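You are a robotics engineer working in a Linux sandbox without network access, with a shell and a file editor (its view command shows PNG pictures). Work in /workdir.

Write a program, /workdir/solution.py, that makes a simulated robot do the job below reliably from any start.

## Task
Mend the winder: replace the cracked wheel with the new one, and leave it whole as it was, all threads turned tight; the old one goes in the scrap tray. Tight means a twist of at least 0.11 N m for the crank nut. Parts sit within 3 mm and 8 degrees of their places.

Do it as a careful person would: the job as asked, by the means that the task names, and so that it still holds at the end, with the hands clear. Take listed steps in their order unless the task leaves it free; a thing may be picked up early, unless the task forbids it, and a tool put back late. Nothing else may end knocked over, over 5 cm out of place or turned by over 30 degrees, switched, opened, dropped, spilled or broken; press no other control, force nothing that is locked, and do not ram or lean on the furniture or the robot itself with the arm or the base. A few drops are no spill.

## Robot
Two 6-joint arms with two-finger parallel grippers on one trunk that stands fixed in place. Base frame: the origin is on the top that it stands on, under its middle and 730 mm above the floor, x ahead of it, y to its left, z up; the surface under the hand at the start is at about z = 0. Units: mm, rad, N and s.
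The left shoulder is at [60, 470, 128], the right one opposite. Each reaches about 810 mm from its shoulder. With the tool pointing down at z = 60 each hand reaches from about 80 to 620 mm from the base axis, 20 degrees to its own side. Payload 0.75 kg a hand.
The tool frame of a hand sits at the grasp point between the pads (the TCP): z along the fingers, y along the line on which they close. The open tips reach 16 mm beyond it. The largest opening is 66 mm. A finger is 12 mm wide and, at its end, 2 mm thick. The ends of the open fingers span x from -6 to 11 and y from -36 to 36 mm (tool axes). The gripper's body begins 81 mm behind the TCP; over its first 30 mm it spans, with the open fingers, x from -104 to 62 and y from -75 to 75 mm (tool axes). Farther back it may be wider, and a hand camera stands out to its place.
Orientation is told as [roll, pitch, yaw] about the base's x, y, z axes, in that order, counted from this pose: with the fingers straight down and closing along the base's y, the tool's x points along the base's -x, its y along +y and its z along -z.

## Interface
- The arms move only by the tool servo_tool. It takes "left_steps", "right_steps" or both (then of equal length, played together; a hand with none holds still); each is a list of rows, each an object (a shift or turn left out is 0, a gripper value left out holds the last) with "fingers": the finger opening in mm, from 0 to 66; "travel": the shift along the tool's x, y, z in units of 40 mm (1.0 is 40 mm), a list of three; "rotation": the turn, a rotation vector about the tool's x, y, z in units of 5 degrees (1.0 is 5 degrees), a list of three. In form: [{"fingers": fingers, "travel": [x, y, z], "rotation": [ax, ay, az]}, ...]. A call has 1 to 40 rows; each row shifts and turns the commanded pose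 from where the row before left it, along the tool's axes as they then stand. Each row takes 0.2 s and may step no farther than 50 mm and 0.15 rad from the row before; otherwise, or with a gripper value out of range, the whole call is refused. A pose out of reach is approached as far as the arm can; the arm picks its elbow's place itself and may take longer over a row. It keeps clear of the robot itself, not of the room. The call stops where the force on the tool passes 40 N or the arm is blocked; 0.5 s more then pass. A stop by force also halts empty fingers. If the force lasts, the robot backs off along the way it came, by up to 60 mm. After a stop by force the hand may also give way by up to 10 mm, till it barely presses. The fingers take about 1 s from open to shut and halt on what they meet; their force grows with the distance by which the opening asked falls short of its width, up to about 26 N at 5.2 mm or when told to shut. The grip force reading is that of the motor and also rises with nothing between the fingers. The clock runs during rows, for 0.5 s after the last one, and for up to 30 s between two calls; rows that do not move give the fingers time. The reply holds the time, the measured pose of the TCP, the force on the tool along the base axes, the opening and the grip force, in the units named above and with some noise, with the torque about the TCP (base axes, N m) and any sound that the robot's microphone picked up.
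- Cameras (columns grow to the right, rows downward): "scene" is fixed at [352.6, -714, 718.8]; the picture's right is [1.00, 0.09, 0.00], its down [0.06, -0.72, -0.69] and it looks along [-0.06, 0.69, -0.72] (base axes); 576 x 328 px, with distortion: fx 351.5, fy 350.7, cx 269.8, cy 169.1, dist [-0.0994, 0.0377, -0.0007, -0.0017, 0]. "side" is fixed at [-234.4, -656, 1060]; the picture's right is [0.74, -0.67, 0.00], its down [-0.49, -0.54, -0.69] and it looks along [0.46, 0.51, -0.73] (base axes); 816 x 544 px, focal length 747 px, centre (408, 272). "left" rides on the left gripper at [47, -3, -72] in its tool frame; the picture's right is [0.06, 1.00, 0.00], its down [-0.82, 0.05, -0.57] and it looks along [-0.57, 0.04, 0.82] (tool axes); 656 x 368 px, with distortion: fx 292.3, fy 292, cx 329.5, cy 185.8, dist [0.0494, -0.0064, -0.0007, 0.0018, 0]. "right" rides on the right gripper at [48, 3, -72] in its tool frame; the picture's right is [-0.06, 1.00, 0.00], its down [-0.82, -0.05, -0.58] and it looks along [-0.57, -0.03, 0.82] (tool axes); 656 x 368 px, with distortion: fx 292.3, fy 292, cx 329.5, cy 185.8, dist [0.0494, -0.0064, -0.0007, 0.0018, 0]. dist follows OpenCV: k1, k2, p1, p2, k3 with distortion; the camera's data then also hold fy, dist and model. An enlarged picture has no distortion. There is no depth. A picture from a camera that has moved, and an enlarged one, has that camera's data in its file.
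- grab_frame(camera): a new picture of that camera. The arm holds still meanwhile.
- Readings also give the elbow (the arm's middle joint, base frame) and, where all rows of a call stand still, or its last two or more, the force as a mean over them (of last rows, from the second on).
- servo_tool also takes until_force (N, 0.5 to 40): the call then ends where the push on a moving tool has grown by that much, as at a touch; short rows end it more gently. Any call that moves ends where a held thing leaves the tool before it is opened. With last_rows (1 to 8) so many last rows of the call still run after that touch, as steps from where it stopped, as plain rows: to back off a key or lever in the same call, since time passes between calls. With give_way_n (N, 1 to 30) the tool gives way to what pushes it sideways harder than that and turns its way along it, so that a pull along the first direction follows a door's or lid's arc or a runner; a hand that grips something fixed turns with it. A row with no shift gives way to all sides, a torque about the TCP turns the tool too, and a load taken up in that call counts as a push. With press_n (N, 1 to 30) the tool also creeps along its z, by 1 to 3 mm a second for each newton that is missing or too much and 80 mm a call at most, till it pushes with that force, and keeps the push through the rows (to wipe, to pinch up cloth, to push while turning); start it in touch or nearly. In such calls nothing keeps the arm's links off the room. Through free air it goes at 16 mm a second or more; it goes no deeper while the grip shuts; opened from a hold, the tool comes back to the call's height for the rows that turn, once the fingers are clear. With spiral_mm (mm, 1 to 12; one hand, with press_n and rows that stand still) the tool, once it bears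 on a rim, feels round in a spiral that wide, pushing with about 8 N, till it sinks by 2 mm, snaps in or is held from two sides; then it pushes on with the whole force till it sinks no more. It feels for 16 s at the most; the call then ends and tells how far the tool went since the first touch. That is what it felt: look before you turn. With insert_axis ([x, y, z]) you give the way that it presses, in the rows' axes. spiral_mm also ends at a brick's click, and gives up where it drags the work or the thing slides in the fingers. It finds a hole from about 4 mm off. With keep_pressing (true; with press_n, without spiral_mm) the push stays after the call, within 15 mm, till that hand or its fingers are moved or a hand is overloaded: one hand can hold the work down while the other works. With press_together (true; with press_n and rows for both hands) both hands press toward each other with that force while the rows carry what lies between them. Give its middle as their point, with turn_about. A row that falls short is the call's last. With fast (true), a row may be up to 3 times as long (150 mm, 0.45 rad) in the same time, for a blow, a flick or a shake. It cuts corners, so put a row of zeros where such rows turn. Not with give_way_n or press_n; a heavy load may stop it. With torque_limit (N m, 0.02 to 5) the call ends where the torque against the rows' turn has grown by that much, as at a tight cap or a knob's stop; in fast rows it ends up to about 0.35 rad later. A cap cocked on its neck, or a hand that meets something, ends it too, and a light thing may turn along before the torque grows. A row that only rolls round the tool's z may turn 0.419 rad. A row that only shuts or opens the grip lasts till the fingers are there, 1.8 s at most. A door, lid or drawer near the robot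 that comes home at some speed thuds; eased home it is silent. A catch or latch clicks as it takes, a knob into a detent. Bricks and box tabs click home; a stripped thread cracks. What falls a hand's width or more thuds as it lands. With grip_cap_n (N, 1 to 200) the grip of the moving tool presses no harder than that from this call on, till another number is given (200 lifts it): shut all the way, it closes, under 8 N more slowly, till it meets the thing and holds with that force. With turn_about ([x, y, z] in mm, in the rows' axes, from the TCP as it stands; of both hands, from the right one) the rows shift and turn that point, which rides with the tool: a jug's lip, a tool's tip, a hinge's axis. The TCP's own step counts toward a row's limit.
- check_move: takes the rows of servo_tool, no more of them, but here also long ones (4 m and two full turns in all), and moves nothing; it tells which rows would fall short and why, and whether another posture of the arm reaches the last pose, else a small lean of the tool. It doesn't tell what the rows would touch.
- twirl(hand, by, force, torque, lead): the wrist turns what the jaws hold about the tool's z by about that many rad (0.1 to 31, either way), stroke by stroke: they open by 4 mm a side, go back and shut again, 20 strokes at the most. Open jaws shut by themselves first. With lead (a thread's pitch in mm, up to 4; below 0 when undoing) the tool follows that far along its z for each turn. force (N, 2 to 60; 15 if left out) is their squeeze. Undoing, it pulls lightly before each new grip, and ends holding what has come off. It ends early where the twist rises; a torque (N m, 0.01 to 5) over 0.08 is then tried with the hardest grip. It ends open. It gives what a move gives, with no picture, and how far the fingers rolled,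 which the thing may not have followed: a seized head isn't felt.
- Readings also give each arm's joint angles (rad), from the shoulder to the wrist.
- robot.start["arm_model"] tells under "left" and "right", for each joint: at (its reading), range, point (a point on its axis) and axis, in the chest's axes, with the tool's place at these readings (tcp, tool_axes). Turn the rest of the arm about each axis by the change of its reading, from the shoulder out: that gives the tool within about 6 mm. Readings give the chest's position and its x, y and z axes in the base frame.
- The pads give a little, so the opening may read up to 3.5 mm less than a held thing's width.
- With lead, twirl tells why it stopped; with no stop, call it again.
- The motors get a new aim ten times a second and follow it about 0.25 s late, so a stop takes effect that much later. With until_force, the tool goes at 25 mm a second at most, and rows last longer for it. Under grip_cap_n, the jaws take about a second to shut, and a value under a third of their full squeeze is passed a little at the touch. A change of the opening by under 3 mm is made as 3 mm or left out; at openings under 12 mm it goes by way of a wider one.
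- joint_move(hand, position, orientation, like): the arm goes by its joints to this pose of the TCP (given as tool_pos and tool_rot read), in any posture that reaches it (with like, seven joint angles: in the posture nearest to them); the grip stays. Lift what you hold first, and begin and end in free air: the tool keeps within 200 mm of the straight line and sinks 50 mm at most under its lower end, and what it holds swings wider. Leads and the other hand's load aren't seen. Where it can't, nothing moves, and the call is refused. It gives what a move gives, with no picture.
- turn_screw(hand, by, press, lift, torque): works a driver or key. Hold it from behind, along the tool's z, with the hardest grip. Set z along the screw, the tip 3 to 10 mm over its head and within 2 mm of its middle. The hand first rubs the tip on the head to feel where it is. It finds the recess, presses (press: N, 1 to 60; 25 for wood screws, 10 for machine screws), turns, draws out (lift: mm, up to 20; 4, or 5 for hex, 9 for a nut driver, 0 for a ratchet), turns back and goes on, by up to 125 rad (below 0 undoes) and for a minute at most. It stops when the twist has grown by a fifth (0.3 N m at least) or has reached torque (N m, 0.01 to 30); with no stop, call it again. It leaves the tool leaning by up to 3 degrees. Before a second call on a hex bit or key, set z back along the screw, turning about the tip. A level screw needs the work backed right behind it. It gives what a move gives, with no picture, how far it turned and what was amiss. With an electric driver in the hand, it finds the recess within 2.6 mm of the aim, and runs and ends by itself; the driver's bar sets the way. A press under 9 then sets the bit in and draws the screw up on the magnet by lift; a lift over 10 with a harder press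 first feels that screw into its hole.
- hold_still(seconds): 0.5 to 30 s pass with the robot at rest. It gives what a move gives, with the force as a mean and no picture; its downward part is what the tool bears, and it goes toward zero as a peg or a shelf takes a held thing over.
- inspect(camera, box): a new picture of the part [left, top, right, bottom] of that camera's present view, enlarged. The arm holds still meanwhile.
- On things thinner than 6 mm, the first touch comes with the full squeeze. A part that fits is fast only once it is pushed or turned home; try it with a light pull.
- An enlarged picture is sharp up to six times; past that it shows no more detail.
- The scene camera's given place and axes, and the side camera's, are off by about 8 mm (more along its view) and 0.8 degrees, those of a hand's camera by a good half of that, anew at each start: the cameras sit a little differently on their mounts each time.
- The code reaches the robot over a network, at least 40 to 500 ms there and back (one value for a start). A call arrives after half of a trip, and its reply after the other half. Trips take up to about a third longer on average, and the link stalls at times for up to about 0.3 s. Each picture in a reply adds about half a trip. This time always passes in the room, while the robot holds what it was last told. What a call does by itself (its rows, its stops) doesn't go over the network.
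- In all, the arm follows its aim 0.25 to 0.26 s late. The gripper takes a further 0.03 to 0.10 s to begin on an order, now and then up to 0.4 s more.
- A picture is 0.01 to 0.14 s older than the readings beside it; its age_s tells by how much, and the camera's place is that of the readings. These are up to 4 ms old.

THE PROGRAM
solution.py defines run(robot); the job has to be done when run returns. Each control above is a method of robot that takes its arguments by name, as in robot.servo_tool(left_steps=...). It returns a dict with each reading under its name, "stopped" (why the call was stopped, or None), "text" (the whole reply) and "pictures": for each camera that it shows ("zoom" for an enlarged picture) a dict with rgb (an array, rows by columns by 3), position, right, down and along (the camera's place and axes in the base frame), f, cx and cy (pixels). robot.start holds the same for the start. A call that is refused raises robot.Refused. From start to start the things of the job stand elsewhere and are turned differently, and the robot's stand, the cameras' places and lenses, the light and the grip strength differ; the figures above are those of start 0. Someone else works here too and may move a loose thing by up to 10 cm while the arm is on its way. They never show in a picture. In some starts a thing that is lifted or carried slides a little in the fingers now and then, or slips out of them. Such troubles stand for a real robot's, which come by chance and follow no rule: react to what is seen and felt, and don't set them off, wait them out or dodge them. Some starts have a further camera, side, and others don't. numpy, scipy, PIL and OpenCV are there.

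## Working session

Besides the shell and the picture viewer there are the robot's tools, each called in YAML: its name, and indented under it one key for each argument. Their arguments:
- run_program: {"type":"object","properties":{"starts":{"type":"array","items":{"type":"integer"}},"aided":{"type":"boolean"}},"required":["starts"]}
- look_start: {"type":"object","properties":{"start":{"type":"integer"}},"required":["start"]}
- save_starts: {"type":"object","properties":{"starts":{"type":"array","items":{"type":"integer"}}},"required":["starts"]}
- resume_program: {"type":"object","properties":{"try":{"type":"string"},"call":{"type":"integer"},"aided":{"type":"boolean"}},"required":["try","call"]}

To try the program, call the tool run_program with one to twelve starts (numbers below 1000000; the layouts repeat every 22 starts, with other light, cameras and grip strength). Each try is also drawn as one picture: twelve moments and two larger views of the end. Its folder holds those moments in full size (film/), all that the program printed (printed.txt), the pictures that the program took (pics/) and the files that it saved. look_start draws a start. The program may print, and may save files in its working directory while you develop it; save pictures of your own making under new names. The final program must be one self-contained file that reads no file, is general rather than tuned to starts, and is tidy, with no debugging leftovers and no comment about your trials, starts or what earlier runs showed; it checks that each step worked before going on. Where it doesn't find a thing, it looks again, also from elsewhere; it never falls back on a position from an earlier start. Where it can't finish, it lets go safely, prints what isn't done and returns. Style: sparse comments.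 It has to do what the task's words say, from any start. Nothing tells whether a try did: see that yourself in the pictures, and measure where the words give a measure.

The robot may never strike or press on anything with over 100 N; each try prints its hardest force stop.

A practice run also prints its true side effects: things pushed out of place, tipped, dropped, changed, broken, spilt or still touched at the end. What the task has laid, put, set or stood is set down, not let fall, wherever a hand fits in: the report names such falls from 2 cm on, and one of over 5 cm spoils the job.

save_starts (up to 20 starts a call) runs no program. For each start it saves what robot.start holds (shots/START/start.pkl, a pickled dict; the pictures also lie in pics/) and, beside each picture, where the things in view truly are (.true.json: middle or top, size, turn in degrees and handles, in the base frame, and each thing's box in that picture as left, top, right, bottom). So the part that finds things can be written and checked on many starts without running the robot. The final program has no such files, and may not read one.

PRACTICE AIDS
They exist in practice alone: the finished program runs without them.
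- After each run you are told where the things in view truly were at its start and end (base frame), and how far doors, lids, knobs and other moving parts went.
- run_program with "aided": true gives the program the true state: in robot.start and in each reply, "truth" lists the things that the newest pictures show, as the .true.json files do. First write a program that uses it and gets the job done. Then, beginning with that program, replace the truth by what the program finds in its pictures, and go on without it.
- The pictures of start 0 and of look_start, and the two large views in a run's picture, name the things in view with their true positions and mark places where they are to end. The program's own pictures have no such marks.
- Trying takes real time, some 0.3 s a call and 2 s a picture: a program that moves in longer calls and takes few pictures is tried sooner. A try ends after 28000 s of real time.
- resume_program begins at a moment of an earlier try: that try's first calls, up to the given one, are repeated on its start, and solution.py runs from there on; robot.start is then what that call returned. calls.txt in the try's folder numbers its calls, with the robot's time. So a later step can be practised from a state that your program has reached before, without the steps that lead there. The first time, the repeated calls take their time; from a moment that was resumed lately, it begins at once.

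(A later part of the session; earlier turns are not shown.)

run_program:
  starts: [175,176,177,178,179,180,181,182,183,184,185,186]

```text
start 175: the program ran to its end; ended at 584 s after 304 calls; force stops 0; side effects: none; picture: runs/046_start175/film.png
truly, at the start (base frame, mm): new wheel middle [379.0, 295.0, 27.0], turned -39.0 degrees; crank middle [372.0, 112.0, 84.0], turned 90.0 degrees; crank nut middle [372.0, 90.0, 76.0], turned -90.0 degrees; cracked wheel middle [372.0, 90.0, 49.0], turned -90.0 degrees; scrap tray top [372.0, -210.0, 12.0], turned -90.0 degrees; winder base middle [372.0, 40.0, 87.0], turned -90.0 degrees; scrap tray middle [372.0, -210.0, 23.0], turned -90.0 degrees; parts board middle [372.0, 40.0, 4.0], turned -90.0 degrees; winder leaflet middle [610.0, 92.0, 133.0], turned -91.0 degrees
truly, at the end (base frame, mm): new wheel middle [371.0, 91.0, 49.0], turned 1.0 degrees; crank middle [370.0, 113.0, 84.0], turned 91.0 degrees; crank nut middle [371.0, 91.0, 76.0], turned -170.0 degrees; cracked wheel middle [378.0, -208.0, 31.0], turned -134.0 degrees; scrap tray top [372.0, -210.0, 12.0], turned -90.0 degrees; scrap tray middle [372.0, -210.0, 23.0], turned -90.0 degrees; thread reel middle [277.0, -540.0, 21.0], turned -90.0 degrees; parts board middle [372.0, 40.0, 4.0], turned -90.0 degrees; winder base middle [371.0, 41.0, 87.0], turned -90.0 degrees
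[304] The winder is mended.

start 176: the program ran to its end; ended at 547 s after 300 calls; force stops 0; side effects: none; picture: runs/046_start176/film.png
truly, at the start (base frame, mm): new wheel middle [375.0, 227.0, 27.0], turned 173.0 degrees; crank middle [372.0, 12.0, 84.0], turned 90.0 degrees; crank nut middle [372.0, -10.0, 76.0], turned -90.0 degrees; cracked wheel middle [372.0, -10.0, 49.0], turned -90.0 degrees; scrap tray top [372.0, -310.0, 12.0], turned -90.0 degrees; scrap tray middle [372.0, -310.0, 23.0], turned -90.0 degrees; winder base middle [372.0, -60.0, 87.0], turned -90.0 degrees; parts board middle [372.0, -60.0, 4.0], turned -90.0 degrees; winder leaflet middle [632.0, -41.0, 133.0], turned -89.0 degrees
truly, at the end (base frame, mm): new wheel middle [368.0, -12.0, 49.0], turned -178.0 degrees; crank middle [367.0, 11.0, 84.0], turned 92.0 degrees; crank nut middle [368.0, -11.0, 76.0], turned 86.0 degrees; cracked wheel middle [375.0, -309.0, 31.0], turned -89.0 degrees; scrap tray top [372.0, -310.0, 12.0], turned -90.0 degrees; scrap tray middle [372.0, -310.0, 23.0], turned -90.0 degrees; winder base middle [369.0, -61.0, 87.0], turned -89.0 degrees; parts board middle [372.0, -60.0, 4.0], turned -90.0 degrees; thread reel middle [277.0, -640.0, 21.0], turned -90.0 degrees
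[300] The winder is mended.

start 177: the program ran to its end; ended at 534 s after 279 calls; force stops 0; side effects: none; picture: runs/046_start177/film.png
truly, at the start (base frame, mm): new wheel middle [294.0, 231.0, 27.0], turned -88.0 degrees; crank middle [272.0, 12.0, 84.0], turned 90.0 degrees; crank nut middle [272.0, -10.0, 76.0], turned -90.0 degrees; cracked wheel middle [272.0, -10.0, 49.0], turned -90.0 degrees; scrap tray top [272.0, -310.0, 12.0], turned -90.0 degrees; winder base middle [272.0, -60.0, 87.0], turned -90.0 degrees; parts board middle [272.0, -60.0, 4.0], turned -90.0 degrees; scrap tray middle [272.0, -310.0, 23.0], turned -90.0 degrees; winder leaflet middle [522.0, -65.0, 133.0], turned -88.0 degrees
truly, at the end (base frame, mm): new wheel middle [272.0, -11.0, 49.0], turned -90.0 degrees; crank middle [271.0, 11.0, 84.0], turned 90.0 degrees; crank nut middle [272.0, -11.0, 76.0], turned 110.0 degrees; cracked wheel middle [274.0, -308.0, 31.0], turned -90.0 degrees; scrap tray top [272.0, -310.0, 12.0], turned -90.0 degrees; scrap tray middle [272.0, -310.0, 23.0], turned -90.0 degrees; winder base middle [272.0, -61.0, 87.0], turned -90.0 degrees; parts board middle [272.0, -60.0, 4.0], turned -90.0 degrees; thread reel middle [177.0, -640.0, 21.0], turned -90.0 degrees
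[279] The winder is mended.

start 178: the program ran to its end; ended at 458 s after 289 calls; force stops 0; side effects: none; picture: runs/046_start178/film.png
truly, at the start (base frame, mm): new wheel middle [350.0, 287.0, 27.0], turned -155.0 degrees; crank middle [372.0, 112.0, 84.0], turned 90.0 degrees; crank nut middle [372.0, 90.0, 76.0], turned -90.0 degrees; cracked wheel middle [372.0, 90.0, 49.0], turned -90.0 degrees; scrap tray top [372.0, -210.0, 12.0], turned -90.0 degrees; winder base middle [372.0, 40.0, 87.0], turned -90.0 degrees; scrap tray middle [372.0, -210.0, 23.0], turned -90.0 degrees; parts board middle [372.0, 40.0, 4.0], turned -90.0 degrees; winder leaflet middle [607.0, 77.0, 133.0], turned -90.0 degrees
truly, at the end (base frame, mm): new wheel middle [370.0, 91.0, 49.0], turned -180.0 degrees; crank middle [370.0, 114.0, 84.0], turned 90.0 degrees; crank nut middle [370.0, 91.0, 76.0], turned -171.0 degrees; cracked wheel middle [376.0, -210.0, 31.0], turned -130.0 degrees; scrap tray top [372.0, -210.0, 12.0], turned -90.0 degrees; scrap tray middle [372.0, -210.0, 23.0], turned -90.0 degrees; thread reel middle [277.0, -540.0, 21.0], turned -90.0 degrees; parts board middle [372.0, 40.0, 4.0], turned -90.0 degrees; winder base middle [370.0, 41.0, 87.0], turned -90.0 degrees
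[289] The winder is mended.

start 179: the program ran to its end; ended at 536 s after 331 calls; force stops 0; side effects: none; picture: runs/046_start179/film.png
truly, at the start (base frame, mm): new wheel middle [451.0, 308.0, 27.0], turned -136.0 degrees; crank middle [372.0, 112.0, 84.0], turned 90.0 degrees; crank nut middle [372.0, 90.0, 76.0], turned -90.0 degrees; cracked wheel middle [372.0, 90.0, 49.0], turned -90.0 degrees; scrap tray top [372.0, -210.0, 12.0], turned -90.0 degrees; winder base middle [372.0, 40.0, 87.0], turned -90.0 degrees; scrap tray middle [372.0, -210.0, 23.0], turned -90.0 degrees; parts board middle [372.0, 40.0, 4.0], turned -90.0 degrees; winder leaflet middle [639.0, 40.0, 133.0], turned -90.0 degrees
truly, at the end (base frame, mm): new wheel middle [370.0, 90.0, 49.0], turned 180.0 degrees; crank middle [370.0, 113.0, 84.0], turned 90.0 degrees; crank nut middle [370.0, 91.0, 76.0], turned -160.0 degrees; cracked wheel middle [377.0, -209.0, 31.0], turned -90.0 degrees; scrap tray top [372.0, -210.0, 12.0], turned -90.0 degrees; scrap tray middle [372.0, -210.0, 23.0], turned -90.0 degrees; thread reel middle [277.0, -540.0, 21.0], turned -90.0 degrees; parts board middle [372.0, 40.0, 4.0], turned -90.0 degrees; winder base middle [371.0, 41.0, 87.0], turned -89.0 degrees
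[100] Could not take the cracked wheel off at this go: the cracked wheel slipped out of the fingers.
[331] The winder is mended.

start 180: the program ran to its end; ended at 560 s after 271 calls; force stops 0; side effects: none; picture: runs/046_start180/film.png
truly, at the start (base frame, mm): new wheel middle [317.0, 324.0, 27.0], turned 179.0 degrees; crank middle [372.0, 162.0, 84.0], turned 90.0 degrees; crank nut middle [372.0, 140.0, 76.0], turned -90.0 degrees; cracked wheel middle [372.0, 140.0, 49.0], turned -90.0 degrees; scrap tray top [372.0, -160.0, 12.0], turned -90.0 degrees; winder base middle [372.0, 90.0, 87.0], turned -90.0 degrees; scrap tray middle [372.0, -160.0, 23.0], turned -90.0 degrees; parts board middle [372.0, 90.0, 4.0], turned -90.0 degrees; winder leaflet middle [604.0, 120.0, 133.0], turned -88.0 degrees
truly, at the end (base frame, mm): new wheel middle [369.0, 142.0, 49.0], turned -178.0 degrees; crank middle [369.0, 164.0, 84.0], turned 92.0 degrees; crank nut middle [369.0, 142.0, 76.0], turned -151.0 degrees; cracked wheel middle [372.0, -159.0, 31.0], turned -135.0 degrees; scrap tray top [372.0, -160.0, 12.0], turned -90.0 degrees; scrap tray middle [372.0, -160.0, 23.0], turned -90.0 degrees; winder base middle [370.0, 92.0, 87.0], turned -89.0 degrees; parts board middle [372.0, 90.0, 4.0], turned -90.0 degrees
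[271] The winder is mended.

start 181: the program ran to its end; ended at 512 s after 276 calls; force stops 0; side effects: none; picture: runs/046_start181/film.png
truly, at the start (base frame, mm): new wheel middle [301.0, 231.0, 27.0], turned -156.0 degrees; crank middle [322.0, 62.0, 84.0], turned 90.0 degrees; crank nut middle [322.0, 40.0, 76.0], turned -90.0 degrees; cracked wheel middle [322.0, 40.0, 49.0], turned -90.0 degrees; scrap tray top [322.0, -260.0, 12.0], turned -90.0 degrees; winder base middle [322.0, -10.0, 87.0], turned -90.0 degrees; parts board middle [322.0, -10.0, 4.0], turned -90.0 degrees; scrap tray middle [322.0, -260.0, 23.0], turned -90.0 degrees; winder leaflet middle [555.0, 5.0, 133.0], turned -90.0 degrees
truly, at the end (base frame, mm): new wheel middle [320.0, 41.0, 49.0], turned -89.0 degrees; crank middle [320.0, 64.0, 84.0], turned 91.0 degrees; crank nut middle [320.0, 41.0, 76.0], turned 167.0 degrees; cracked wheel middle [326.0, -258.0, 31.0], turned 75.0 degrees; scrap tray top [322.0, -260.0, 12.0], turned -90.0 degrees; scrap tray middle [322.0, -260.0, 23.0], turned -90.0 degrees; winder base middle [320.0, -9.0, 87.0], turned -90.0 degrees; parts board middle [322.0, -10.0, 4.0], turned -90.0 degrees
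[276] The winder is mended.

start 182: the program ran to its end; ended at 594 s after 289 calls; force stops 0; side effects: none; picture: runs/046_start182/film.png
truly, at the start (base frame, mm): new wheel middle [267.0, 213.0, 27.0], turned 151.0 degrees; crank middle [322.0, 62.0, 84.0], turned 90.0 degrees; crank nut middle [322.0, 40.0, 76.0], turned -90.0 degrees; cracked wheel middle [322.0, 40.0, 49.0], turned -90.0 degrees; scrap tray top [322.0, -260.0, 12.0], turned -90.0 degrees; winder base middle [322.0, -10.0, 87.0], turned -90.0 degrees; parts board middle [322.0, -10.0, 4.0], turned -90.0 degrees; scrap tray middle [322.0, -260.0, 23.0], turned -90.0 degrees; winder leaflet middle [570.0, -9.0, 133.0], turned -86.0 degrees
truly, at the end (base frame, mm): new wheel middle [320.0, 41.0, 49.0], turned -179.0 degrees; crank middle [320.0, 64.0, 84.0], turned 91.0 degrees; crank nut middle [320.0, 42.0, 76.0], turned 105.0 degrees; cracked wheel middle [324.0, -258.0, 31.0], turned 78.0 degrees; scrap tray top [322.0, -260.0, 12.0], turned -90.0 degrees; scrap tray middle [322.0, -260.0, 23.0], turned -90.0 degrees; thread reel middle [227.0, -590.0, 21.0], turned -90.0 degrees; winder base middle [321.0, -8.0, 87.0], turned -90.0 degrees; parts board middle [322.0, -10.0, 4.0], turned -90.0 degrees
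[289] The winder is mended.

start 183: the program ran to its end; ended at 477 s after 244 calls; force stops 0; side effects: none; picture: runs/046_start183/film.png
truly, at the start (base frame, mm): new wheel middle [268.0, 235.0, 27.0], turned 80.0 degrees; crank middle [322.0, 62.0, 84.0], turned 90.0 degrees; crank nut middle [322.0, 40.0, 76.0], turned -90.0 degrees; cracked wheel middle [322.0, 40.0, 49.0], turned -90.0 degrees; scrap tray top [322.0, -260.0, 12.0], turned -90.0 degrees; winder base middle [322.0, -10.0, 87.0], turned -90.0 degrees; parts board middle [322.0, -10.0, 4.0], turned -90.0 degrees; scrap tray middle [322.0, -260.0, 23.0], turned -90.0 degrees; winder leaflet middle [579.0, 42.0, 133.0], turned -93.0 degrees
truly, at the end (base frame, mm): new wheel middle [321.0, 41.0, 49.0], turned 90.0 degrees; crank middle [321.0, 64.0, 84.0], turned 90.0 degrees; crank nut middle [321.0, 41.0, 76.0], turned 166.0 degrees; cracked wheel middle [327.0, -258.0, 31.0], turned -89.0 degrees; scrap tray top [322.0, -260.0, 12.0], turned -90.0 degrees; scrap tray middle [322.0, -260.0, 23.0], turned -90.0 degrees; thread reel middle [227.0, -590.0, 21.0], turned -90.0 degrees; winder base middle [321.0, -9.0, 87.0], turned -90.0 degrees; parts board middle [322.0, -10.0, 4.0], turned -90.0 degrees
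[244] The winder is mended.

start 184: the program ran to its end; ended at 550 s after 303 calls; force stops 0; side effects: none; picture: runs/046_start184/film.png
truly, at the start (base frame, mm): new wheel middle [328.0, 229.0, 27.0], turned -108.0 degrees; crank middle [322.0, 62.0, 84.0], turned 90.0 degrees; crank nut middle [322.0, 40.0, 76.0], turned -90.0 degrees; cracked wheel middle [322.0, 40.0, 49.0], turned -90.0 degrees; scrap tray top [322.0, -260.0, 12.0], turned -90.0 degrees; winder base middle [322.0, -10.0, 87.0], turned -90.0 degrees; parts board middle [322.0, -10.0, 4.0], turned -90.0 degrees; scrap tray middle [322.0, -260.0, 23.0], turned -90.0 degrees; winder leaflet middle [570.0, -27.0, 133.0], turned -96.0 degrees
truly, at the end (base frame, mm): new wheel middle [321.0, 41.0, 49.0], turned 0.0 degrees; crank middle [321.0, 64.0, 84.0], turned 90.0 degrees; crank nut middle [321.0, 41.0, 76.0], turned 4.0 degrees; cracked wheel middle [323.0, -259.0, 31.0], turned 75.0 degrees; scrap tray top [322.0, -260.0, 12.0], turned -90.0 degrees; scrap tray middle [322.0, -260.0, 23.0], turned -90.0 degrees; thread reel middle [227.0, -590.0, 21.0], turned -90.0 degrees; winder base middle [321.0, -9.0, 87.0], turned -90.0 degrees; parts board middle [322.0, -10.0, 4.0], turned -90.0 degrees
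[303] The winder is mended.

start 185: the program ran to its end; ended at 477 s after 299 calls; force stops 0; side effects: none; picture: runs/046_start185/film.png
truly, at the start (base frame, mm): new wheel middle [383.0, 305.0, 27.0], turned -94.0 degrees; crank middle [372.0, 112.0, 84.0], turned 90.0 degrees; crank nut middle [372.0, 90.0, 76.0], turned -90.0 degrees; cracked wheel middle [372.0, 90.0, 49.0], turned -90.0 degrees; scrap tray top [372.0, -210.0, 12.0], turned -90.0 degrees; winder base middle [372.0, 40.0, 87.0], turned -90.0 degrees; parts board middle [372.0, 40.0, 4.0], turned -90.0 degrees; scrap tray middle [372.0, -210.0, 23.0], turned -90.0 degrees; winder leaflet middle [610.0, 29.0, 133.0], turned -91.0 degrees
truly, at the end (base frame, mm): new wheel middle [371.0, 90.0, 49.0], turned -90.0 degrees; crank middle [371.0, 113.0, 84.0], turned 90.0 degrees; crank nut middle [371.0, 90.0, 76.0], turned -179.0 degrees; cracked wheel middle [378.0, -209.0, 31.0], turned -134.0 degrees; scrap tray top [372.0, -210.0, 12.0], turned -90.0 degrees; scrap tray middle [372.0, -210.0, 23.0], turned -90.0 degrees; thread reel middle [277.0, -540.0, 21.0], turned -90.0 degrees; parts board middle [372.0, 40.0, 4.0], turned -90.0 degrees; winder base middle [371.0, 40.0, 87.0], turned -90.0 degrees
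[299] The winder is mended.

start 186: the program ran to its end; ended at 439 s after 255 calls; force stops 0; side effects: none; picture: runs/046_start186/film.png
truly, at the start (base frame, mm): new wheel middle [298.0, 229.0, 27.0], turned -103.0 degrees; crank middle [322.0, 62.0, 84.0], turned 90.0 degrees; crank nut middle [322.0, 40.0, 76.0], turned -90.0 degrees; cracked wheel middle [322.0, 40.0, 49.0], turned -90.0 degrees; scrap tray top [322.0, -260.0, 12.0], turned -90.0 degrees; winder base middle [322.0, -10.0, 87.0], turned -90.0 degrees; scrap tray middle [322.0, -260.0, 23.0], turned -90.0 degrees; parts board middle [322.0, -10.0, 4.0], turned -90.0 degrees; winder leaflet middle [571.0, 33.0, 133.0], turned -94.0 degrees
truly, at the end (base frame, mm): new wheel middle [320.0, 41.0, 49.0], turned -89.0 degrees; crank middle [320.0, 63.0, 84.0], turned 91.0 degrees; crank nut middle [320.0, 41.0, 76.0], turned 177.0 degrees; cracked wheel middle [321.0, -261.0, 31.0], turned 76.0 degrees; scrap tray top [322.0, -260.0, 12.0], turned -90.0 degrees; scrap tray middle [322.0, -260.0, 23.0], turned -90.0 degrees; thread reel middle [227.0, -590.0, 21.0], turned -90.0 degrees; winder base middle [321.0, -9.0, 87.0], turned -90.0 degrees; parts board middle [322.0, -10.0, 4.0], turned -90.0 degrees
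[255] The winder is mended.
```

```bash
cd /workdir && cat dev/t50.py | head -40; python3 dev/t50.py 046; for d in runs/046_*; do echo $d; grep -h "twist\|friction" $d/log.txt | tail -7 | cut -c1-110; done
```

```text
"""shares of all looks by step and kind"""
import glob,re,collections,sys,numpy as np
D=collections.defaultdict(list)
for d in sorted(sum((glob.glob(f'/workdir/runs/{r}_start*') for r in sys.argv[1:]),[])):
    step=None;k=collections.Counter()
    for l in open(d+'/log.txt'):
        m=re.search(r'===== (.*)',l)
        if m: step=m[1];k.clear()
        m=re.match(r'\[(\d+) .*see (.*): n (\d+) share ([\d.]+)',l)
        if m:
            k[m[2]]+=1
            D[step,m[2],min(k[m[2]],3) if m[2]!='nut' else 0].append((float(m[4]),int(m[3]),d.split('start')[1]+':'+m[1]))
for key,v in D.items():
    v.sort()
    print(key,len(v),'med',v[len(v)//2][0],'nmin',min(x[1] for x in v),' '.join(f'{s}/{n}@{w}' for s,n,w in v[:5]))
('find the winder', 'mount', 1) 12 med 0.99 nmin 82 0.89/82@182:3 0.93/85@183:3 0.97/89@186:3 0.97/95@177:3 0.98/93@181:3
('find the winder', 'mount', 2) 12 med 0.99 nmin 85 0.92/87@177:6 0.93/85@186:6 0.97/92@184:6 0.97/95@181:6 0.98/97@183:6
('find the winder', 'winder', 1) 12 med 0.97 nmin 242 0.92/280@184:8 0.93/248@176:8 0.94/348@180:8 0.95/242@177:8 0.97/325@181:8
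('find the winder', 'winder', 2) 12 med 0.95 nmin 179 0.93/189@181:10 0.94/181@186:10 0.94/184@184:10 0.95/179@175:10 0.95/210@179:10
('take the nut off', 'winder', 1) 12 med 0.97 nmin 106 0.93/146@186:13 0.96/108@176:13 0.96/169@179:13 0.97/139@183:13 0.97/150@178:13
('take the nut off', 'nut', 0) 96 med 0.83 nmin 66 0.69/66@183:22 0.71/68@183:26 0.71/68@183:48 0.73/70@180:35 0.73/70@180:40
('take the nut off', 'held nut', 1) 12 med 0.84 nmin 17 0.21/17@181:63 0.67/56@177:59 0.81/64@178:65 0.81/66@182:59 0.82/63@180:65
('take the crank off', 'winder', 1) 12 med 0.94 nmin 146 0.92/149@186:69 0.92/169@181:74 0.93/146@183:63 0.93/180@184:71 0.93/184@175:67
('take the crank off', 'crank', 1) 12 med 0.98 nmin 83 0.93/96@176:81 0.94/84@183:64 0.94/85@179:77 0.94/87@177:72 0.95/83@186:70
('take the crank off', 'crank', 2) 12 med 0.94 nmin 87 0.88/96@175:71 0.9/98@182:70 0.92/100@180:76 0.93/101@179:80 0.93/101@186:73
('take the crank off', 'held crank', 1) 12 med 0.92 nmin 4 0.04/4@178:82 0.83/90@183:73 0.87/85@179:86 0.88/99@175:78 0.91/93@186:79
('take the cracked wheel off', 'cracked wheel', 1) 12 med 0.91 nmin 79 0.86/106@176:101 0.88/84@177:95 0.89/99@183:87 0.9/97@175:85 0.91/79@178:97
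('take the cracked wheel off', 'held cracked wheel', 1) 4 med 0.99 nmin 91 0.99/91@178:105 0.99/103@185:99 0.99/105@175:91 0.99/107@180:102
('take the cracked wheel off', 'cracked wheel', 2) 4 med 0.98 nmin 141 0.89/141@175:100 0.97/154@180:111 0.98/158@185:108 1.0/169@178:114
('take the cracked wheel off', 'cracked wheel', 3) 4 med 1.0 nmin 115 0.96/118@180:114 0.98/121@175:103 1.0/115@178:117 1.0/127@185:111
('put the cracked wheel in the tray', 'held cracked wheel', 1) 12 med 0.98 nmin 56 0.66/66@181:117 0.73/56@184:110 0.74/69@180:125 0.96/108@179:127 0.97/93@176:114
('put the cracked wheel in the tray', 'cracked wheel', 1) 12 med 0.97 nmin 89 0.86/89@183:105 0.89/93@177:118 0.89/131@181:122 0.92/106@176:119 0.95/116@175:125
('fit the new wheel', 'new wheel', 1) 12 med 0.97 nmin 138 0.96/145@178:139 0.96/161@186:114 0.97/138@175:129 0.97/142@180:134 0.97/151@181:126
('fit the new wheel', 'new wheel', 2) 12 med 0.98 nmin 1 0.0/1@176:126 0.95/111@180:137 0.95/115@175:132 0.97/107@178:142 0.97/119@177:125
('fit the new wheel', 'new wheel', 3) 26 med 1.0 nmin 27 0.94/94@183:141 0.95/99@186:139 0.95/109@180:161 0.95/113@175:157 0.95/119@179:186
('fit the new wheel', 'winder', 1) 12 med 1.0 nmin 49 0.98/54@178:151 1.0/49@176:141 1.0/52@181:136 1.0/53@186:124 1.0/54@183:119
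('fit the new wheel', 'held new wheel', 1) 12 med 1.0 nmin 90 1.0/90@183:121 1.0/94@178:153 1.0/96@181:138 1.0/98@186:126 1.0/99@176:143
('fit the crank', 'winder', 1) 12 med 0.99 nmin 136 0.97/136@186:141 0.97/144@180:163 0.98/136@184:148 0.98/151@177:153 0.98/151@182:150
('fit the crank', 'crank', 1) 12 med 0.86 nmin 8 0.07/8@179:192 0.74/98@175:163 0.81/95@181:158 0.81/96@177:157 0.85/97@183:147
('fit the crank', 'winder', 2) 12 med 1.0 nmin 75 1.0/75@183:153 1.0/77@176:173 1.0/81@178:183 1.0/91@181:167 1.0/95@182:161
('fit the crank', 'held crank', 1) 12 med 0.86 nmin 81 0.73/81@175:171 0.74/81@183:154 0.83/90@186:153 0.84/88@185:188 0.84/90@178:184
('fit the crank', 'held crank', 2) 2 med 0.93 nmin 80 0.84/90@175:181 0.93/80@176:182
('fit the crank', 'held crank', 3) 3 med 0.85 nmin 73 0.85/73@176:196 0.85/93@175:189 0.87/75@176:205
('fit the crank', 'crank', 2) 12 med 0.86 nmin 9 0.45/9@179:196 0.71/85@175:203 0.8/87@182:177 0.81/88@177:182 0.83/90@186:165
('start the nut on its thread', 'nut', 0) 14 med 0.82 nmin 57 0.59/57@182:180 0.62/60@182:187 0.64/61@182:184 0.77/74@177:186 0.81/78@179:228
('start the nut on its thread', 'winder', 1) 12 med 0.98 nmin 90 0.94/140@179:237 0.96/115@178:206 0.97/126@182:193 0.97/129@186:174 0.97/135@185:215
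('start the nut on its thread', 'held nut', 1) 12 med 0.87 nmin 60 0.74/60@177:199 0.82/63@182:196 0.83/63@176:230 0.85/68@178:209 0.85/68@181:194
('tighten the nut', 'nut', 0) 97 med 0.9 nmin 71 0.74/71@177:212 0.75/72@177:233 0.76/73@177:228 0.76/73@177:237 0.76/73@180:264
('set the crank as it stood', 'winder', 1) 12 med 0.95 nmin 156 0.92/166@186:252 0.94/156@183:241 0.94/157@176:297 0.94/169@178:286 0.94/193@175:301
('set the crank as it stood', 'crank', 1) 11 med 0.91 nmin 60 0.83/60@186:253 0.86/68@175:302 0.89/63@179:329 0.89/66@177:277 0.91/64@184:301
('take the crank off', 'winder', 2) 2 med 0.97 nmin 168 0.94/180@177:68 0.97/168@176:77
('take the crank off', 'winder', 3) 2 med 0.95 nmin 153 0.94/178@177:71 0.95/153@176:80
('take the crank off', 'held crank', 2) 1 med 0.11 nmin 12 0.11/12@178:83
('get back the part that fell', 'cracked wheel', 1) 1 med 0.93 nmin 149 0.93/149@179:105
('get back the part that fell', 'cracked wheel', 2) 1 med 0.98 nmin 131 0.98/131@179:108
('get back the part that fell', 'held cracked wheel', 1) 1 med 0.98 nmin 110 0.98/110@179:114
('put the cracked wheel in the tray', 'cracked wheel', 2) 1 med 0.98 nmin 158 0.98/158@179:136
('put the cracked wheel in the tray', 'cracked wheel', 3) 2 med 1.0 nmin 113 1.0/113@179:156 1.0/117@179:139
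('put the cracked wheel in the tray', 'held cracked wheel', 2) 1 med 0.98 nmin 90 0.98/90@179:151
('fit the crank', 'crank', 3) 3 med 0.87 nmin 80 0.83/91@179:225 0.87/103@179:202 0.93/80@179:199
('take the nut off', 'held nut', 2) 1 med 0.54 nmin 41 0.54/41@181:64
('take the cracked wheel off', 'winder', 1) 5 med 0.96 nmin 160 0.96/168@186:86 0.96/180@184:89 0.96/185@181:91 0.97/160@182:83 0.98/249@183:80
('take the cracked wheel off', 'winder', 2) 5 med 0.99 nmin 68 0.93/71@181:93 0.94/68@184:91 0.99/77@182:85 0.99/84@186:88 1.0/80@183:82
('start the nut on its thread', 'held nut', 2) 1 med 0.96 nmin 78 0.96/78@184:193
('start the nut on its thread', 'held nut', 3) 1 med 0.83 nmin 67 0.83/67@184:202
('fit the new wheel', 'held new wheel', 2) 1 med 1.0 nmin 107 1.0/107@185:160
runs/046_start175
[280 549s] twist -0.61 0.087 23.4
[283 553s] twist -0.69 0.166 23.4
[286 556s] twist -0.75 0.153 23.4
[289 560s] twist -0.82 0.164 23.4
[292 564s] twist -0.89 0.176 23.4
[295 567s] twist -0.95 0.274 23.5
[295 567s] friction [0.06 0.07 0.02 0.05 0.03 0.03]
runs/046_start176
[288 528s] twist -0.53 0.158 23.1
[291 531s] twist -0.59 0.199 23.1
[291 531s] friction [0.04 0.05 0.06 0.04 0.07 0.08 0.23]
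runs/046_start177
[257 503s] twist -0.07 0.106 23.2
[258 504s] twist -0.14 0.102 23.2
[261 508s] twist -0.2 0.138 23.2
[264 511s] twist -0.28 0.17 23.2
[267 514s] twist -0.35 0.158 23.2
[270 517s] twist -0.41 0.322 23.2
[270 517s] friction [0.05 0.06 0.07 0.02 0.04 0.07]
runs/046_start178
[269 436s] twist 0.15 0.071 23.2
[270 437s] twist 0.08 0.09 23.2
[271 438s] twist 0.01 0.111 23.2
[274 440s] twist -0.06 0.152 23.2
[277 443s] twist -0.13 0.159 23.2
[280 445s] twist -0.2 0.217 23.2
[280 445s] friction [0.07 0.06 0.06 0.11 0.07 0.05]
runs/046_start179
[309 512s] twist 2.41 0.128 24.8
[312 514s] twist 2.34 0.104 24.8
[313 515s] twist 2.28 0.139 24.8
[316 518s] twist 2.21 0.161 24.8
[319 520s] twist 2.14 0.171 24.8
[322 523s] twist 2.07 0.228 24.8
[322 523s] friction [0.03 0.02 0.08 0.09 0.06 0.06 0.07]
runs/046_start180
[251 529s] twist -0.41 0.052 23.0
[252 531s] twist -0.48 0.109 23.0
[253 532s] twist -0.55 0.121 23.0
[256 536s] twist -0.62 0.135 23.0
[259 539s] twist -0.69 0.161 23.0
[262 543s] twist -0.76 0.289 23.4
[262 543s] friction [0.08 0.05 0.05 0.06 0.04 0.11]
runs/046_start181
[254 483s] twist -0.04 0.032 23.2
[255 484s] twist -0.26 0.135 23.2
[258 487s] twist -0.33 0.155 23.2
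[261 490s] twist -0.4 0.134 23.2
[264 493s] twist -0.47 0.157 23.2
[267 496s] twist -0.53 0.289 23.4
[267 496s] friction [0.05 0.04 0.04 0.07 0.04 0.05]
runs/046_start182
[265 558s] twist -0.41 0.077 23.2
[268 562s] twist -0.48 0.125 23.2
[271 566s] twist -0.56 0.128 23.2
[274 569s] twist -0.62 0.131 23.2
[277 573s] twist -0.69 0.165 23.2
[280 577s] twist -0.76 0.275 23.2
[280 577s] friction [0.09 0.07 0.06 0.04 0.09 0.06]
runs/046_start183
[224 449s] twist 0.37 0.026 23.1
[225 450s] twist 0.15 -0.012 23.1
[226 451s] twist -0.07 0.057 23.1
[229 455s] twist -0.29 0.147 23.1
[232 458s] twist -0.35 0.155 23.1
[235 461s] twist -0.42 0.218 23.1
[235 461s] friction [0.06 0.07 0.06 0.04 0.07 0.06]
runs/046_start184
[279 517s] twist -2.17 0.132 23.1
[282 520s] twist -2.24 0.122 23.1
[285 524s] twist -2.31 0.124 23.1
[288 527s] twist -2.39 0.147 23.1
[291 530s] twist -2.46 0.183 23.1
[294 533s] twist -2.52 0.258 23.3
[294 533s] friction [0.06 0.06 0.06 0.07 0.04 0.08]
runs/046_start185
[279 453s] twist 0.13 -0.004 23.4
[280 454s] twist -0.08 0.086 23.4
[281 455s] twist -0.16 0.126 23.4
[284 457s] twist -0.23 0.155 23.4
[287 460s] twist -0.29 0.178 23.4
[290 462s] twist -0.36 0.191 23.4
[290 462s] friction [ 0.03 -0.    0.04  0.09  0.04  0.03]
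runs/046_start186
[233 413s] twist -1.47 0.1 23.2
[234 414s] twist -1.54 0.11 23.2
[237 416s] twist -1.62 0.156 23.2
[240 419s] twist -1.69 0.144 23.2
[243 422s] twist -1.75 0.139 23.2
[246 424s] twist -1.82 0.203 23.2
[246 424s] friction [0.07 0.07 0.06 0.07 0.07 0.08 0.07]
```

```bash
cd /workdir && cat dev/wrap.py | head -90; head -c 1500 runs/046_start178/calls.txt
```

```text
# ---------------------------------------------------------------- development wrapper
import pickle, os, time, traceback, zlib, base64
np.set_printoptions(precision=2, suppress=True, linewidth=200)
class Rec:
    def __init__(s, robot): s.r=robot; s.start=robot.start; s.Refused=robot.Refused; s.log=[]; s.n=0; s.clock=0
    def __getattr__(s, name):
        def call(**k):
            try: r=getattr(s.r,name)(**k)
            except s.Refused as e:
                s.log.append((name,k,{'refused':str(e)})); print('   refused',name,str(e)[:300]); raise
            s.n+=1; s.clock=r.get('clock',s.clock)
            keep=dict(r)
            if 'pictures' in r: keep['pictures']={c:dict(p,rgb=cv2.imencode('.png',p['rgb'])[1].ravel()) for c,p in r['pictures'].items()}
            s.log.append((name,k,keep))
            extra=[l for l in r['text'].split('\n') if not l.startswith(('left_','right_','chest','clock','left joints','right joints','truth','taken')) and 'times; it has' not in l and l.strip()]
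            if extra or r.get('stopped'): print(f'   [{s.n}] {name} >',r.get('stopped'),' | '.join(extra)[:300])
            return r
        return call
REC=None; STATE=None
import builtins
LOG=[]
def print(*a):
    LOG.append(' '.join(map(str,a)))
    if not LOG[-1].startswith(('[','   ')): builtins.print(f'[{REC.n if REC else 0}]',*a)
def say(*a): print(f'[{REC.n} {REC.clock:.0f}s]',*a)
def p6(T):
    if T[2,2]<0: T=T@pose(R=DOWN)
    return f'{T[:3,3].round(1)} yaw {np.degrees(heading(T)):.1f} tip {np.degrees(T[:2,2]).round(1)}'
_fit=fit_edges; FITS=[]
def fit_edges(view,model,expected,cov,others=(),start=None,reach=5):
    f=_fit(view,model,expected,cov,others,start,reach)
    FITS.append((REC.n,view,model,f,others,expected)); del FITS[:-40]
    return f
def overlay(view,model,T,others,sc=1.5):
    im=cv2.resize(view.rgb[...,::-1].astype(np.uint8),None,fx=sc,fy=sc,interpolation=cv2.INTER_CUBIC)
    rows,px,n,c=visible_edges(view,model,T,others)
    if len(rows):
        off,ok=seek_edges(view,px,n,c,3)
        P=lambda x:tuple((((x+.5)*sc-.5)*16).round().astype(int).tolist())
        for u,m,o,k in zip(px,n,off,ok):
            t=m[::-1]*[2,-2]
            cv2.line(im,P(u-t),P(u+t),(0,255,0) if k and abs(o)<1.3+view.focal[0]/1500 else (255,0,255) if k else (255,100,0),2,cv2.LINE_AA,4)
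    return im
def report(tag,f):
    for n,view,model,g,others,exp in FITS[::-1]:
        if g is f:
            d=between(exp,f.pose); sd=np.sqrt(np.diag(f.cov))
            say(f'see {tag}: n {f.count} share {f.share:.2f} d {d[:3].round(1)} {np.degrees(d[3:]).round(1)} sd {sd[:3].round(1)} {np.degrees(sd[3:]).round(1)}')
            os.makedirs('ov',exist_ok=True); cv2.imwrite(f'ov/{n:03d}_{tag.replace(" ","_")}.jpg',overlay(view,model,f.pose,others)); return
def restore(robot):
    S=pickle.loads(zlib.decompress(base64.b64decode(STATE)))
    live=robot.start; robot.start=S['start']; job=Job(robot); robot.start=live
    items={x.name:x for x in job.arms+job.world.things}
    def back(v):
        if isinstance(v,tuple) and len(v)==2 and isinstance(v[0],str) and v[0]=='@': return items.get(v[1])
        if isinstance(v,dict): return {back(k):back(x) for k,x in v.items()}
        if isinstance(v,(list,tuple)): return type(v)(back(x) for x in v)
        return v
    for name,d in S['items'].items():
        if name in items: items[name].__dict__.update(back(d))
    job.__dict__.update(back(S['job']))
    for t in job.world.things:
        if isinstance(t,Part): t.lie(t.toppled)
    old=S['slots']; names=[n for n in old if n in items]
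    io=np.concatenate([np.arange(old[n].start,old[n].stop) for n in names]); inew=np.concatenate([np.arange(job.world.slot[items[n]].start,job.world.slot[items[n]].stop) for n in names])
    job.world.cov[np.ix_(inew,inew)]=S['cov'][np.ix_(io,io)]
    job.world.last_posture={a:a.q for a in job.arms}
    robot.n=S['n']
    job.winder_bears("white" if job.new_wheel in job.mounted else "yellow" if job.old_wheel in job.mounted and job.old_wheel.pose is None else None)
    return job
_run=run
def run(robot):
    global REC
    REC=Rec(robot); first=dict(REC.start); t0=time.process_time()
    try:
        if STATE: resumed(restore(REC))
        else: _run(REC)
    except Exception: print(traceback.format_exc())
    finally:
        say('cpu',round(time.process_time()-t0))
        open('log.txt','w').write('\n'.join(LOG)+'\n')
        pickle.dump((first,REC.log),open('rec.pkl','wb'))
1 1.6 s joint_move
2 5.4 s servo_tool
3 5.5 s inspect
4 6.8 s joint_move
5 10.6 s servo_tool
6 10.6 s inspect
7 13.7 s servo_tool
8 13.8 s grab_frame
9 18.2 s servo_tool
10 18.3 s grab_frame
11 20.0 s servo_tool
12 23.8 s servo_tool
13 23.9 s grab_frame
14 25.2 s servo_tool
15 27.0 s servo_tool
16 28.0 s servo_tool
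17 29.0 s servo_tool
18 30.2 s servo_tool
19 31.4 s servo_tool
20 31.4 s inspect
21 32.6 s servo_tool
22 34.0 s servo_tool
23 37.4 s servo_tool
24 41.0 s servo_tool
25 41.1 s inspect
26 42.7 s servo_tool
27 46.1 s servo_tool
28 49.9 s servo_tool
29 49.9 s inspect
30 51.2 s servo_tool
31 52.2 s servo_tool
32 53.5 s servo_tool
33 56.9 s servo_tool
34 60.7 s servo_tool
35 60.8 s inspect
36 62.9 s servo_tool
37 66.3 s servo_tool
38 70.1 s servo_tool
39 70.2 s inspect
40 71.4 s servo_tool
41 73.3 s servo_tool
42 76.7 s servo_tool
43 80.5 s servo_tool
44 80.6 s inspect
45 81.8 s servo_tool
46 82.8 s servo_tool
47 84.7 s servo_tool
48 88.1 s servo_tool
49 91.9 s servo_tool
50 91.9 s inspect
51 93.2 s servo_tool
52 94.2 s servo_tool
53 95.6 s servo_tool
54 98.9 s servo_tool
55 102.7 s servo_tool
56 102.8 s inspect
57 104.0 s servo_tool
58 105.9 s servo_tool
59 109.3 s servo_tool
60 110.3 s servo_tool
61 111.2 s servo_tool
62 112.4 s servo_tool
63 113.8 s servo_tool
64 118.3 s servo_tool
65 118.4 s inspect
66 120.2 s servo_tool
67 121.8 s servo_tool
68 123.2 s servo_tool
69 125.0 s servo_tool
70 126.6 s servo_tool
71 129.6 s servo_tool
72 129.7 s grab_frame
73 129.9 s inspe
```

```bash
cd /workdir && sed -n '/take the crank off/,/take the cracked wheel off/p' runs/046_start178/log.txt | cut -c1-200; echo ......; sed -n '/take the cracked wheel off/,/fit the new wheel/p' runs/046_start179/log.txt | cut -c1-200
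```

```text
[69 125s] ===== take the crank off
[72 130s] see winder: n 189 share 0.97 d [-0.5  1.   0.2] [ 0.  0. -0.] sd [0.1 0.1 0.2] [0.1 0.1 0.1]
[72 130s]     winder [378.5  89.1   0. ] yaw -0.3 tip [ 0. -0.] | tool [358.2  90.5 178.7] yaw -0.1 tip [ 0.1 -0.2]
[73 130s] see crank: n 85 share 0.98 d [ 0.5  0.2 -0.5] [-0.2 -0.2  0.9] sd [0.2 0.1 0.5] [0.5 0.5 0.3]
[73 130s]     crank [378.6  89.1  57.6] yaw 0.6 tip [-0.2  0.2] | tool [357.8  90.3 178.8] yaw -0.1 tip [ 0.1 -0.2]
[76 135s] see crank: n 103 share 0.94 d [-0.6 -0.2  0.5] [-2.2  1.  -0.9] sd [0.1 0.1 0.4] [0.4 0.3 0.1]
[76 135s]     crank [378.  89.  58.] yaw -0.2 tip [0.8 2.4] | tool [379.8  98.7 123.3] yaw 90.7 tip [ 0.1 -0.2]
[77 137s] settled in 1 [-0.8  0.4  0.3] [-0.  3.  1.]
[78 139s] settled in 1 [-0.6  0.1 -0.5] [-2.  1. -1.]
[78 139s] pick [ 0.14 -0.54 -0.53  0.   -0.   -0.  ]
[82 148s] see held crank: n 4 share 0.04 d [0.8 0.3 0.4] [ 0.8 -0.1 -0.7] sd [0.9 1.3 1.3] [1.6 1.1 1.3]
[83 148s] see held crank: n 12 share 0.11 d [ 0.9  3.8 -0.3] [-5.2 -1.4 -0.3] sd [1.  1.4 3.7] [2.9 1.2 1.3]
[86 156s] settled in 2 [-1.3 -1.8  0. ] [4. 7. 0.]
[87 157s] set down [215.6 228.7  15.9] yaw -15.4 tip [-0.4  0.2] 16.0 15.9 3.9
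[88 158s] set down [215.  229.1  12.5] yaw -15.6 tip [-0.3  0.2] 12.5 12.5 4.5
[89 160s] set down [214.8 229.1   8.3] yaw -15.1 tip [-0.2  0.3] 9.0 8.3 3.2
[90 160s] set down [214.7 229.2   5.1] yaw -15.4 tip [-0.  0.] 5.5 5.1 3.1
[91 162s] set down [214.7 229.7   1. ] yaw -15.5 tip [-0.2  0. ] 2.0 1.0 3.6
[92 163s] set down [214.5 230.1  -2.4] yaw -15.5 tip [-0.1  0.1] -1.5 -2.4 3.5
[94 166s] ===== take the cracked wheel off
......
[90 158s] ===== take the cracked wheel off
[93 162s] see cracked wheel: n 106 share 0.92 d [0.  1.4 0.6] [-1.  -0.2 -0.1] sd [0.1 0.1 0.2] [0.4 0.5 5.8]
[93 162s]     cracked wheel [376.6  90.2  30.6] yaw -0.4 tip [-0.2  1. ] | tool [377.   92.5 107.4] yaw 89.7 tip [ 0.5 -0.7]
[94 164s] settled in 1 [-1.   0.1  0.2] [-0.  1.  4.]
[97 168s] settled in 3 [ 0.1 -0.8  0.4] [ 2. -1.  1.]
[97 168s] pick [-0.79  0.11  0.44 -0.    0.    0.  ]
   [100] servo_tool > stopped in row 10 (left hand): the held thing left the tool; the commanded pose is now the measured one stopped in row 10 (left hand): the held thing left the tool; the commanded
Could not take the cracked wheel off at this go: the cracked wheel slipped out of the fingers.
[100 176s] ===== let go
[102 178s] ===== check on the winder
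[102 178s] ===== get back the part that fell
[105 185s] candidates [[0.94, 256.47, 44.66, 0.0], [0.5, 233.97, 44.66, 0.0], [0.49, 256.47, 22.16, 0.0]]
[105 185s]    guess 0 [256.5  44.7  12.5] yaw 0.0 tip [-12.7  -3.2] 139 0.85
[105 185s]    guess 0 [256.5  44.7   0. ] yaw 0.0 tip [0. 0.] 93 0.59
[105 185s] see cracked wheel: n 149 share 0.93 d [-2.1  0.9 -6.8] [-2.9  5.7  1. ] sd [0.2 0.3 0.7] [0.5 0.5 5.7]
[105 185s]     cracked wheel [255.9  45.3   6.5] yaw 0.8 tip [-7.2 -0.1] | tool [227.   66.4 175.5] yaw -90.0 tip [-0.  -0.2]
[108 189s] see cracked wheel: n 131 share 0.98 d [ 1.2  1.  -0.4] [-0.1  0.2 -0. ] sd [0.1 0.1 0.2] [0.2 0.2 5.8]
[108 189s]     cracked wheel [256.9  46.1   6.4] yaw 0.8 tip [-7.  0.] | tool [250.1  42.2  88.3] yaw -89.3 tip [-7.1  0.2]
[109 191s] settled in 1 [ 1.3 -0.3 -0. ] [7. 1. 1.]
[110 192s] settled in 1 [0.5 0.6 0. ] [ 4.  2. -1.]
[110 192s] pick [-0.55 -0.56 -0.02 -0.   -0.   -0.  ]
[114 204s] see held cracked wheel: n 110 share 0.98 d [ 0.1 -0.2  0. ] [-0.1 -0.1  0. ] sd [0.1 0.1 0.1] [0.1 0.2 1.7]
[114 204s]     grip [-0.1 -2.7 31.2] yaw -89.9 tip [-0.1  0.2]
[115 206s] settled in 1 [ 0.1 -0.1 -1.6] [ 5.  2. -3.]
[116 208s] set down [124.9 290.8   1. ] yaw 0.8 tip [-0.1 -0.1] -1.5 1.0 17.9
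[118 211s] ===== put the cracked wheel in the tray
[121 214s] see cracked wheel: n 129 share 0.98 d [-0.5 -0.   1.4] [ 0.  0. -0.] sd [0.1 0.1 0.2] [0.2 0.2 5.8]
[121 214s]     cracked wheel [124.6 291.1   0.3] yaw 0.8 tip [ 0. -0.] | tool [124.1 289.5  78.9] yaw -89.2 tip [-0.  -0.4]
[122 216s] settled in 1 [0.5 0.  1.7] [-7. -1. -0.]
[123 217s] settled in 1 [-0.3  0.1  0.1] [-7. -1.  0.]
[123 217s] pick [-0.16  0.31  0.14  0.    0.01  0.  ]
[127 226s] see held cracked wheel: n 108 share 0.96 d [ 0.1  0.4 -2.5] [ 0.3 -0.   0. ] sd [0.1 0.1 0.1] [0.2 0.2 1.7]
[127 226s]     grip [-0.2 -2.4 33.9] yaw -90.2 tip [-0.1 -0.1]
[128 227s] settled in 1 [-0.4  0.3  1.3] [2. 1. 3.]
[129 229s] set down [196.6  20.1  -0.7] yaw 0.8 tip [-0.1  0.1] -1.5 -0.7 6.5
[134 237s] candidates [[0.81, 372.5, -207.5, 0.0], [0.7, 372.5, -185.0, 0.0], [0.7, 395.0, -207.5, -0.09]]
[136 240s] candidates [[0.99, 189.06, 20.06, 0.0], [0.53, 189.06, 42.56, 0.0], [0.51, 211.56, 20.06, 0.0]]
[136 240s] see cracked wheel: n 158 share 0.98 d [ 0.4  1.4 -1.8] [-0.5  0.5 -0.2] sd [0.1 0.2 0.5] [0.4 0.4 6.2]
[136 240s]     cracked wheel [191.   23.3   0. ] yaw 0.0 tip [0. 0.] | tool [193.5 -17.6 176.4] yaw 90.6 tip [-0.4  0.2]
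[139 246s] see cracked wheel: n 117 share 1.00 d [-0.4 -0.3  0.3] [ 0.7 -0.3  0.2] sd [0.1 0.1 0.2] [0.2 0.2 6.2]
[139 246s]     cracked wheel [190.4  22.1   0. ] yaw 0.0 tip [-0.  -0.1] | tool [194.6  26.8  78.8] yaw -0.3 tip [ 0.4 -0.5]
[141 249s] settled in 2 [0.2 1.4 0. ] [13. -4.  4.]
[142 250s] settled in 1 [ 0.1 -0.8  0.5] [ 4. -3.  1.]
[142 250s] pick [0.28 0.8  0.55 0.   0.   0.  ]
[149 261s] tray [   0.18  377.5  -210.      0.  ] [   0.18  377.5  -210.      0.  ] [ 372.5 -207.5    8. ] yaw 0.0 tip [0. 0.]
[151 264s] see held cracked wheel: n 90 share 0.98 d [ 0.2 -0.   0.4] [-0.1 -0.2  0. ] sd [0.1 0.1 0.1] [0.1 0.1 1.7]
[151 264s]     grip [ 1.7 -0.3 30.1] yaw -15.1 tip [0.3 0.3]
[152 265s] settled in 1 [ 0.4 -0.6 -1.5] [-4.  3. -3.]
[153 267s] set down [ 377.9 -208.3   13.5] yaw 15.0 tip [-0.2 -0.4] -1.5 1.5 5.4
[156 270s] see cracked wheel: n 113 share 1.00 d [-0.2  0.1  1.1] [ 0.  -0.2  0. ] sd [0.1 0.1 0.2] [0.2 0.2 6.2]
[156 270s]     cracked wheel [ 377.7 -208.4   12.9] yaw 15.0 tip [-0.2 -0.1] | tool [ 379.8 -208.2   97.1] yaw 0.1 tip [0.4 0.2]
[156 270s] ===== fit the new wheel
```

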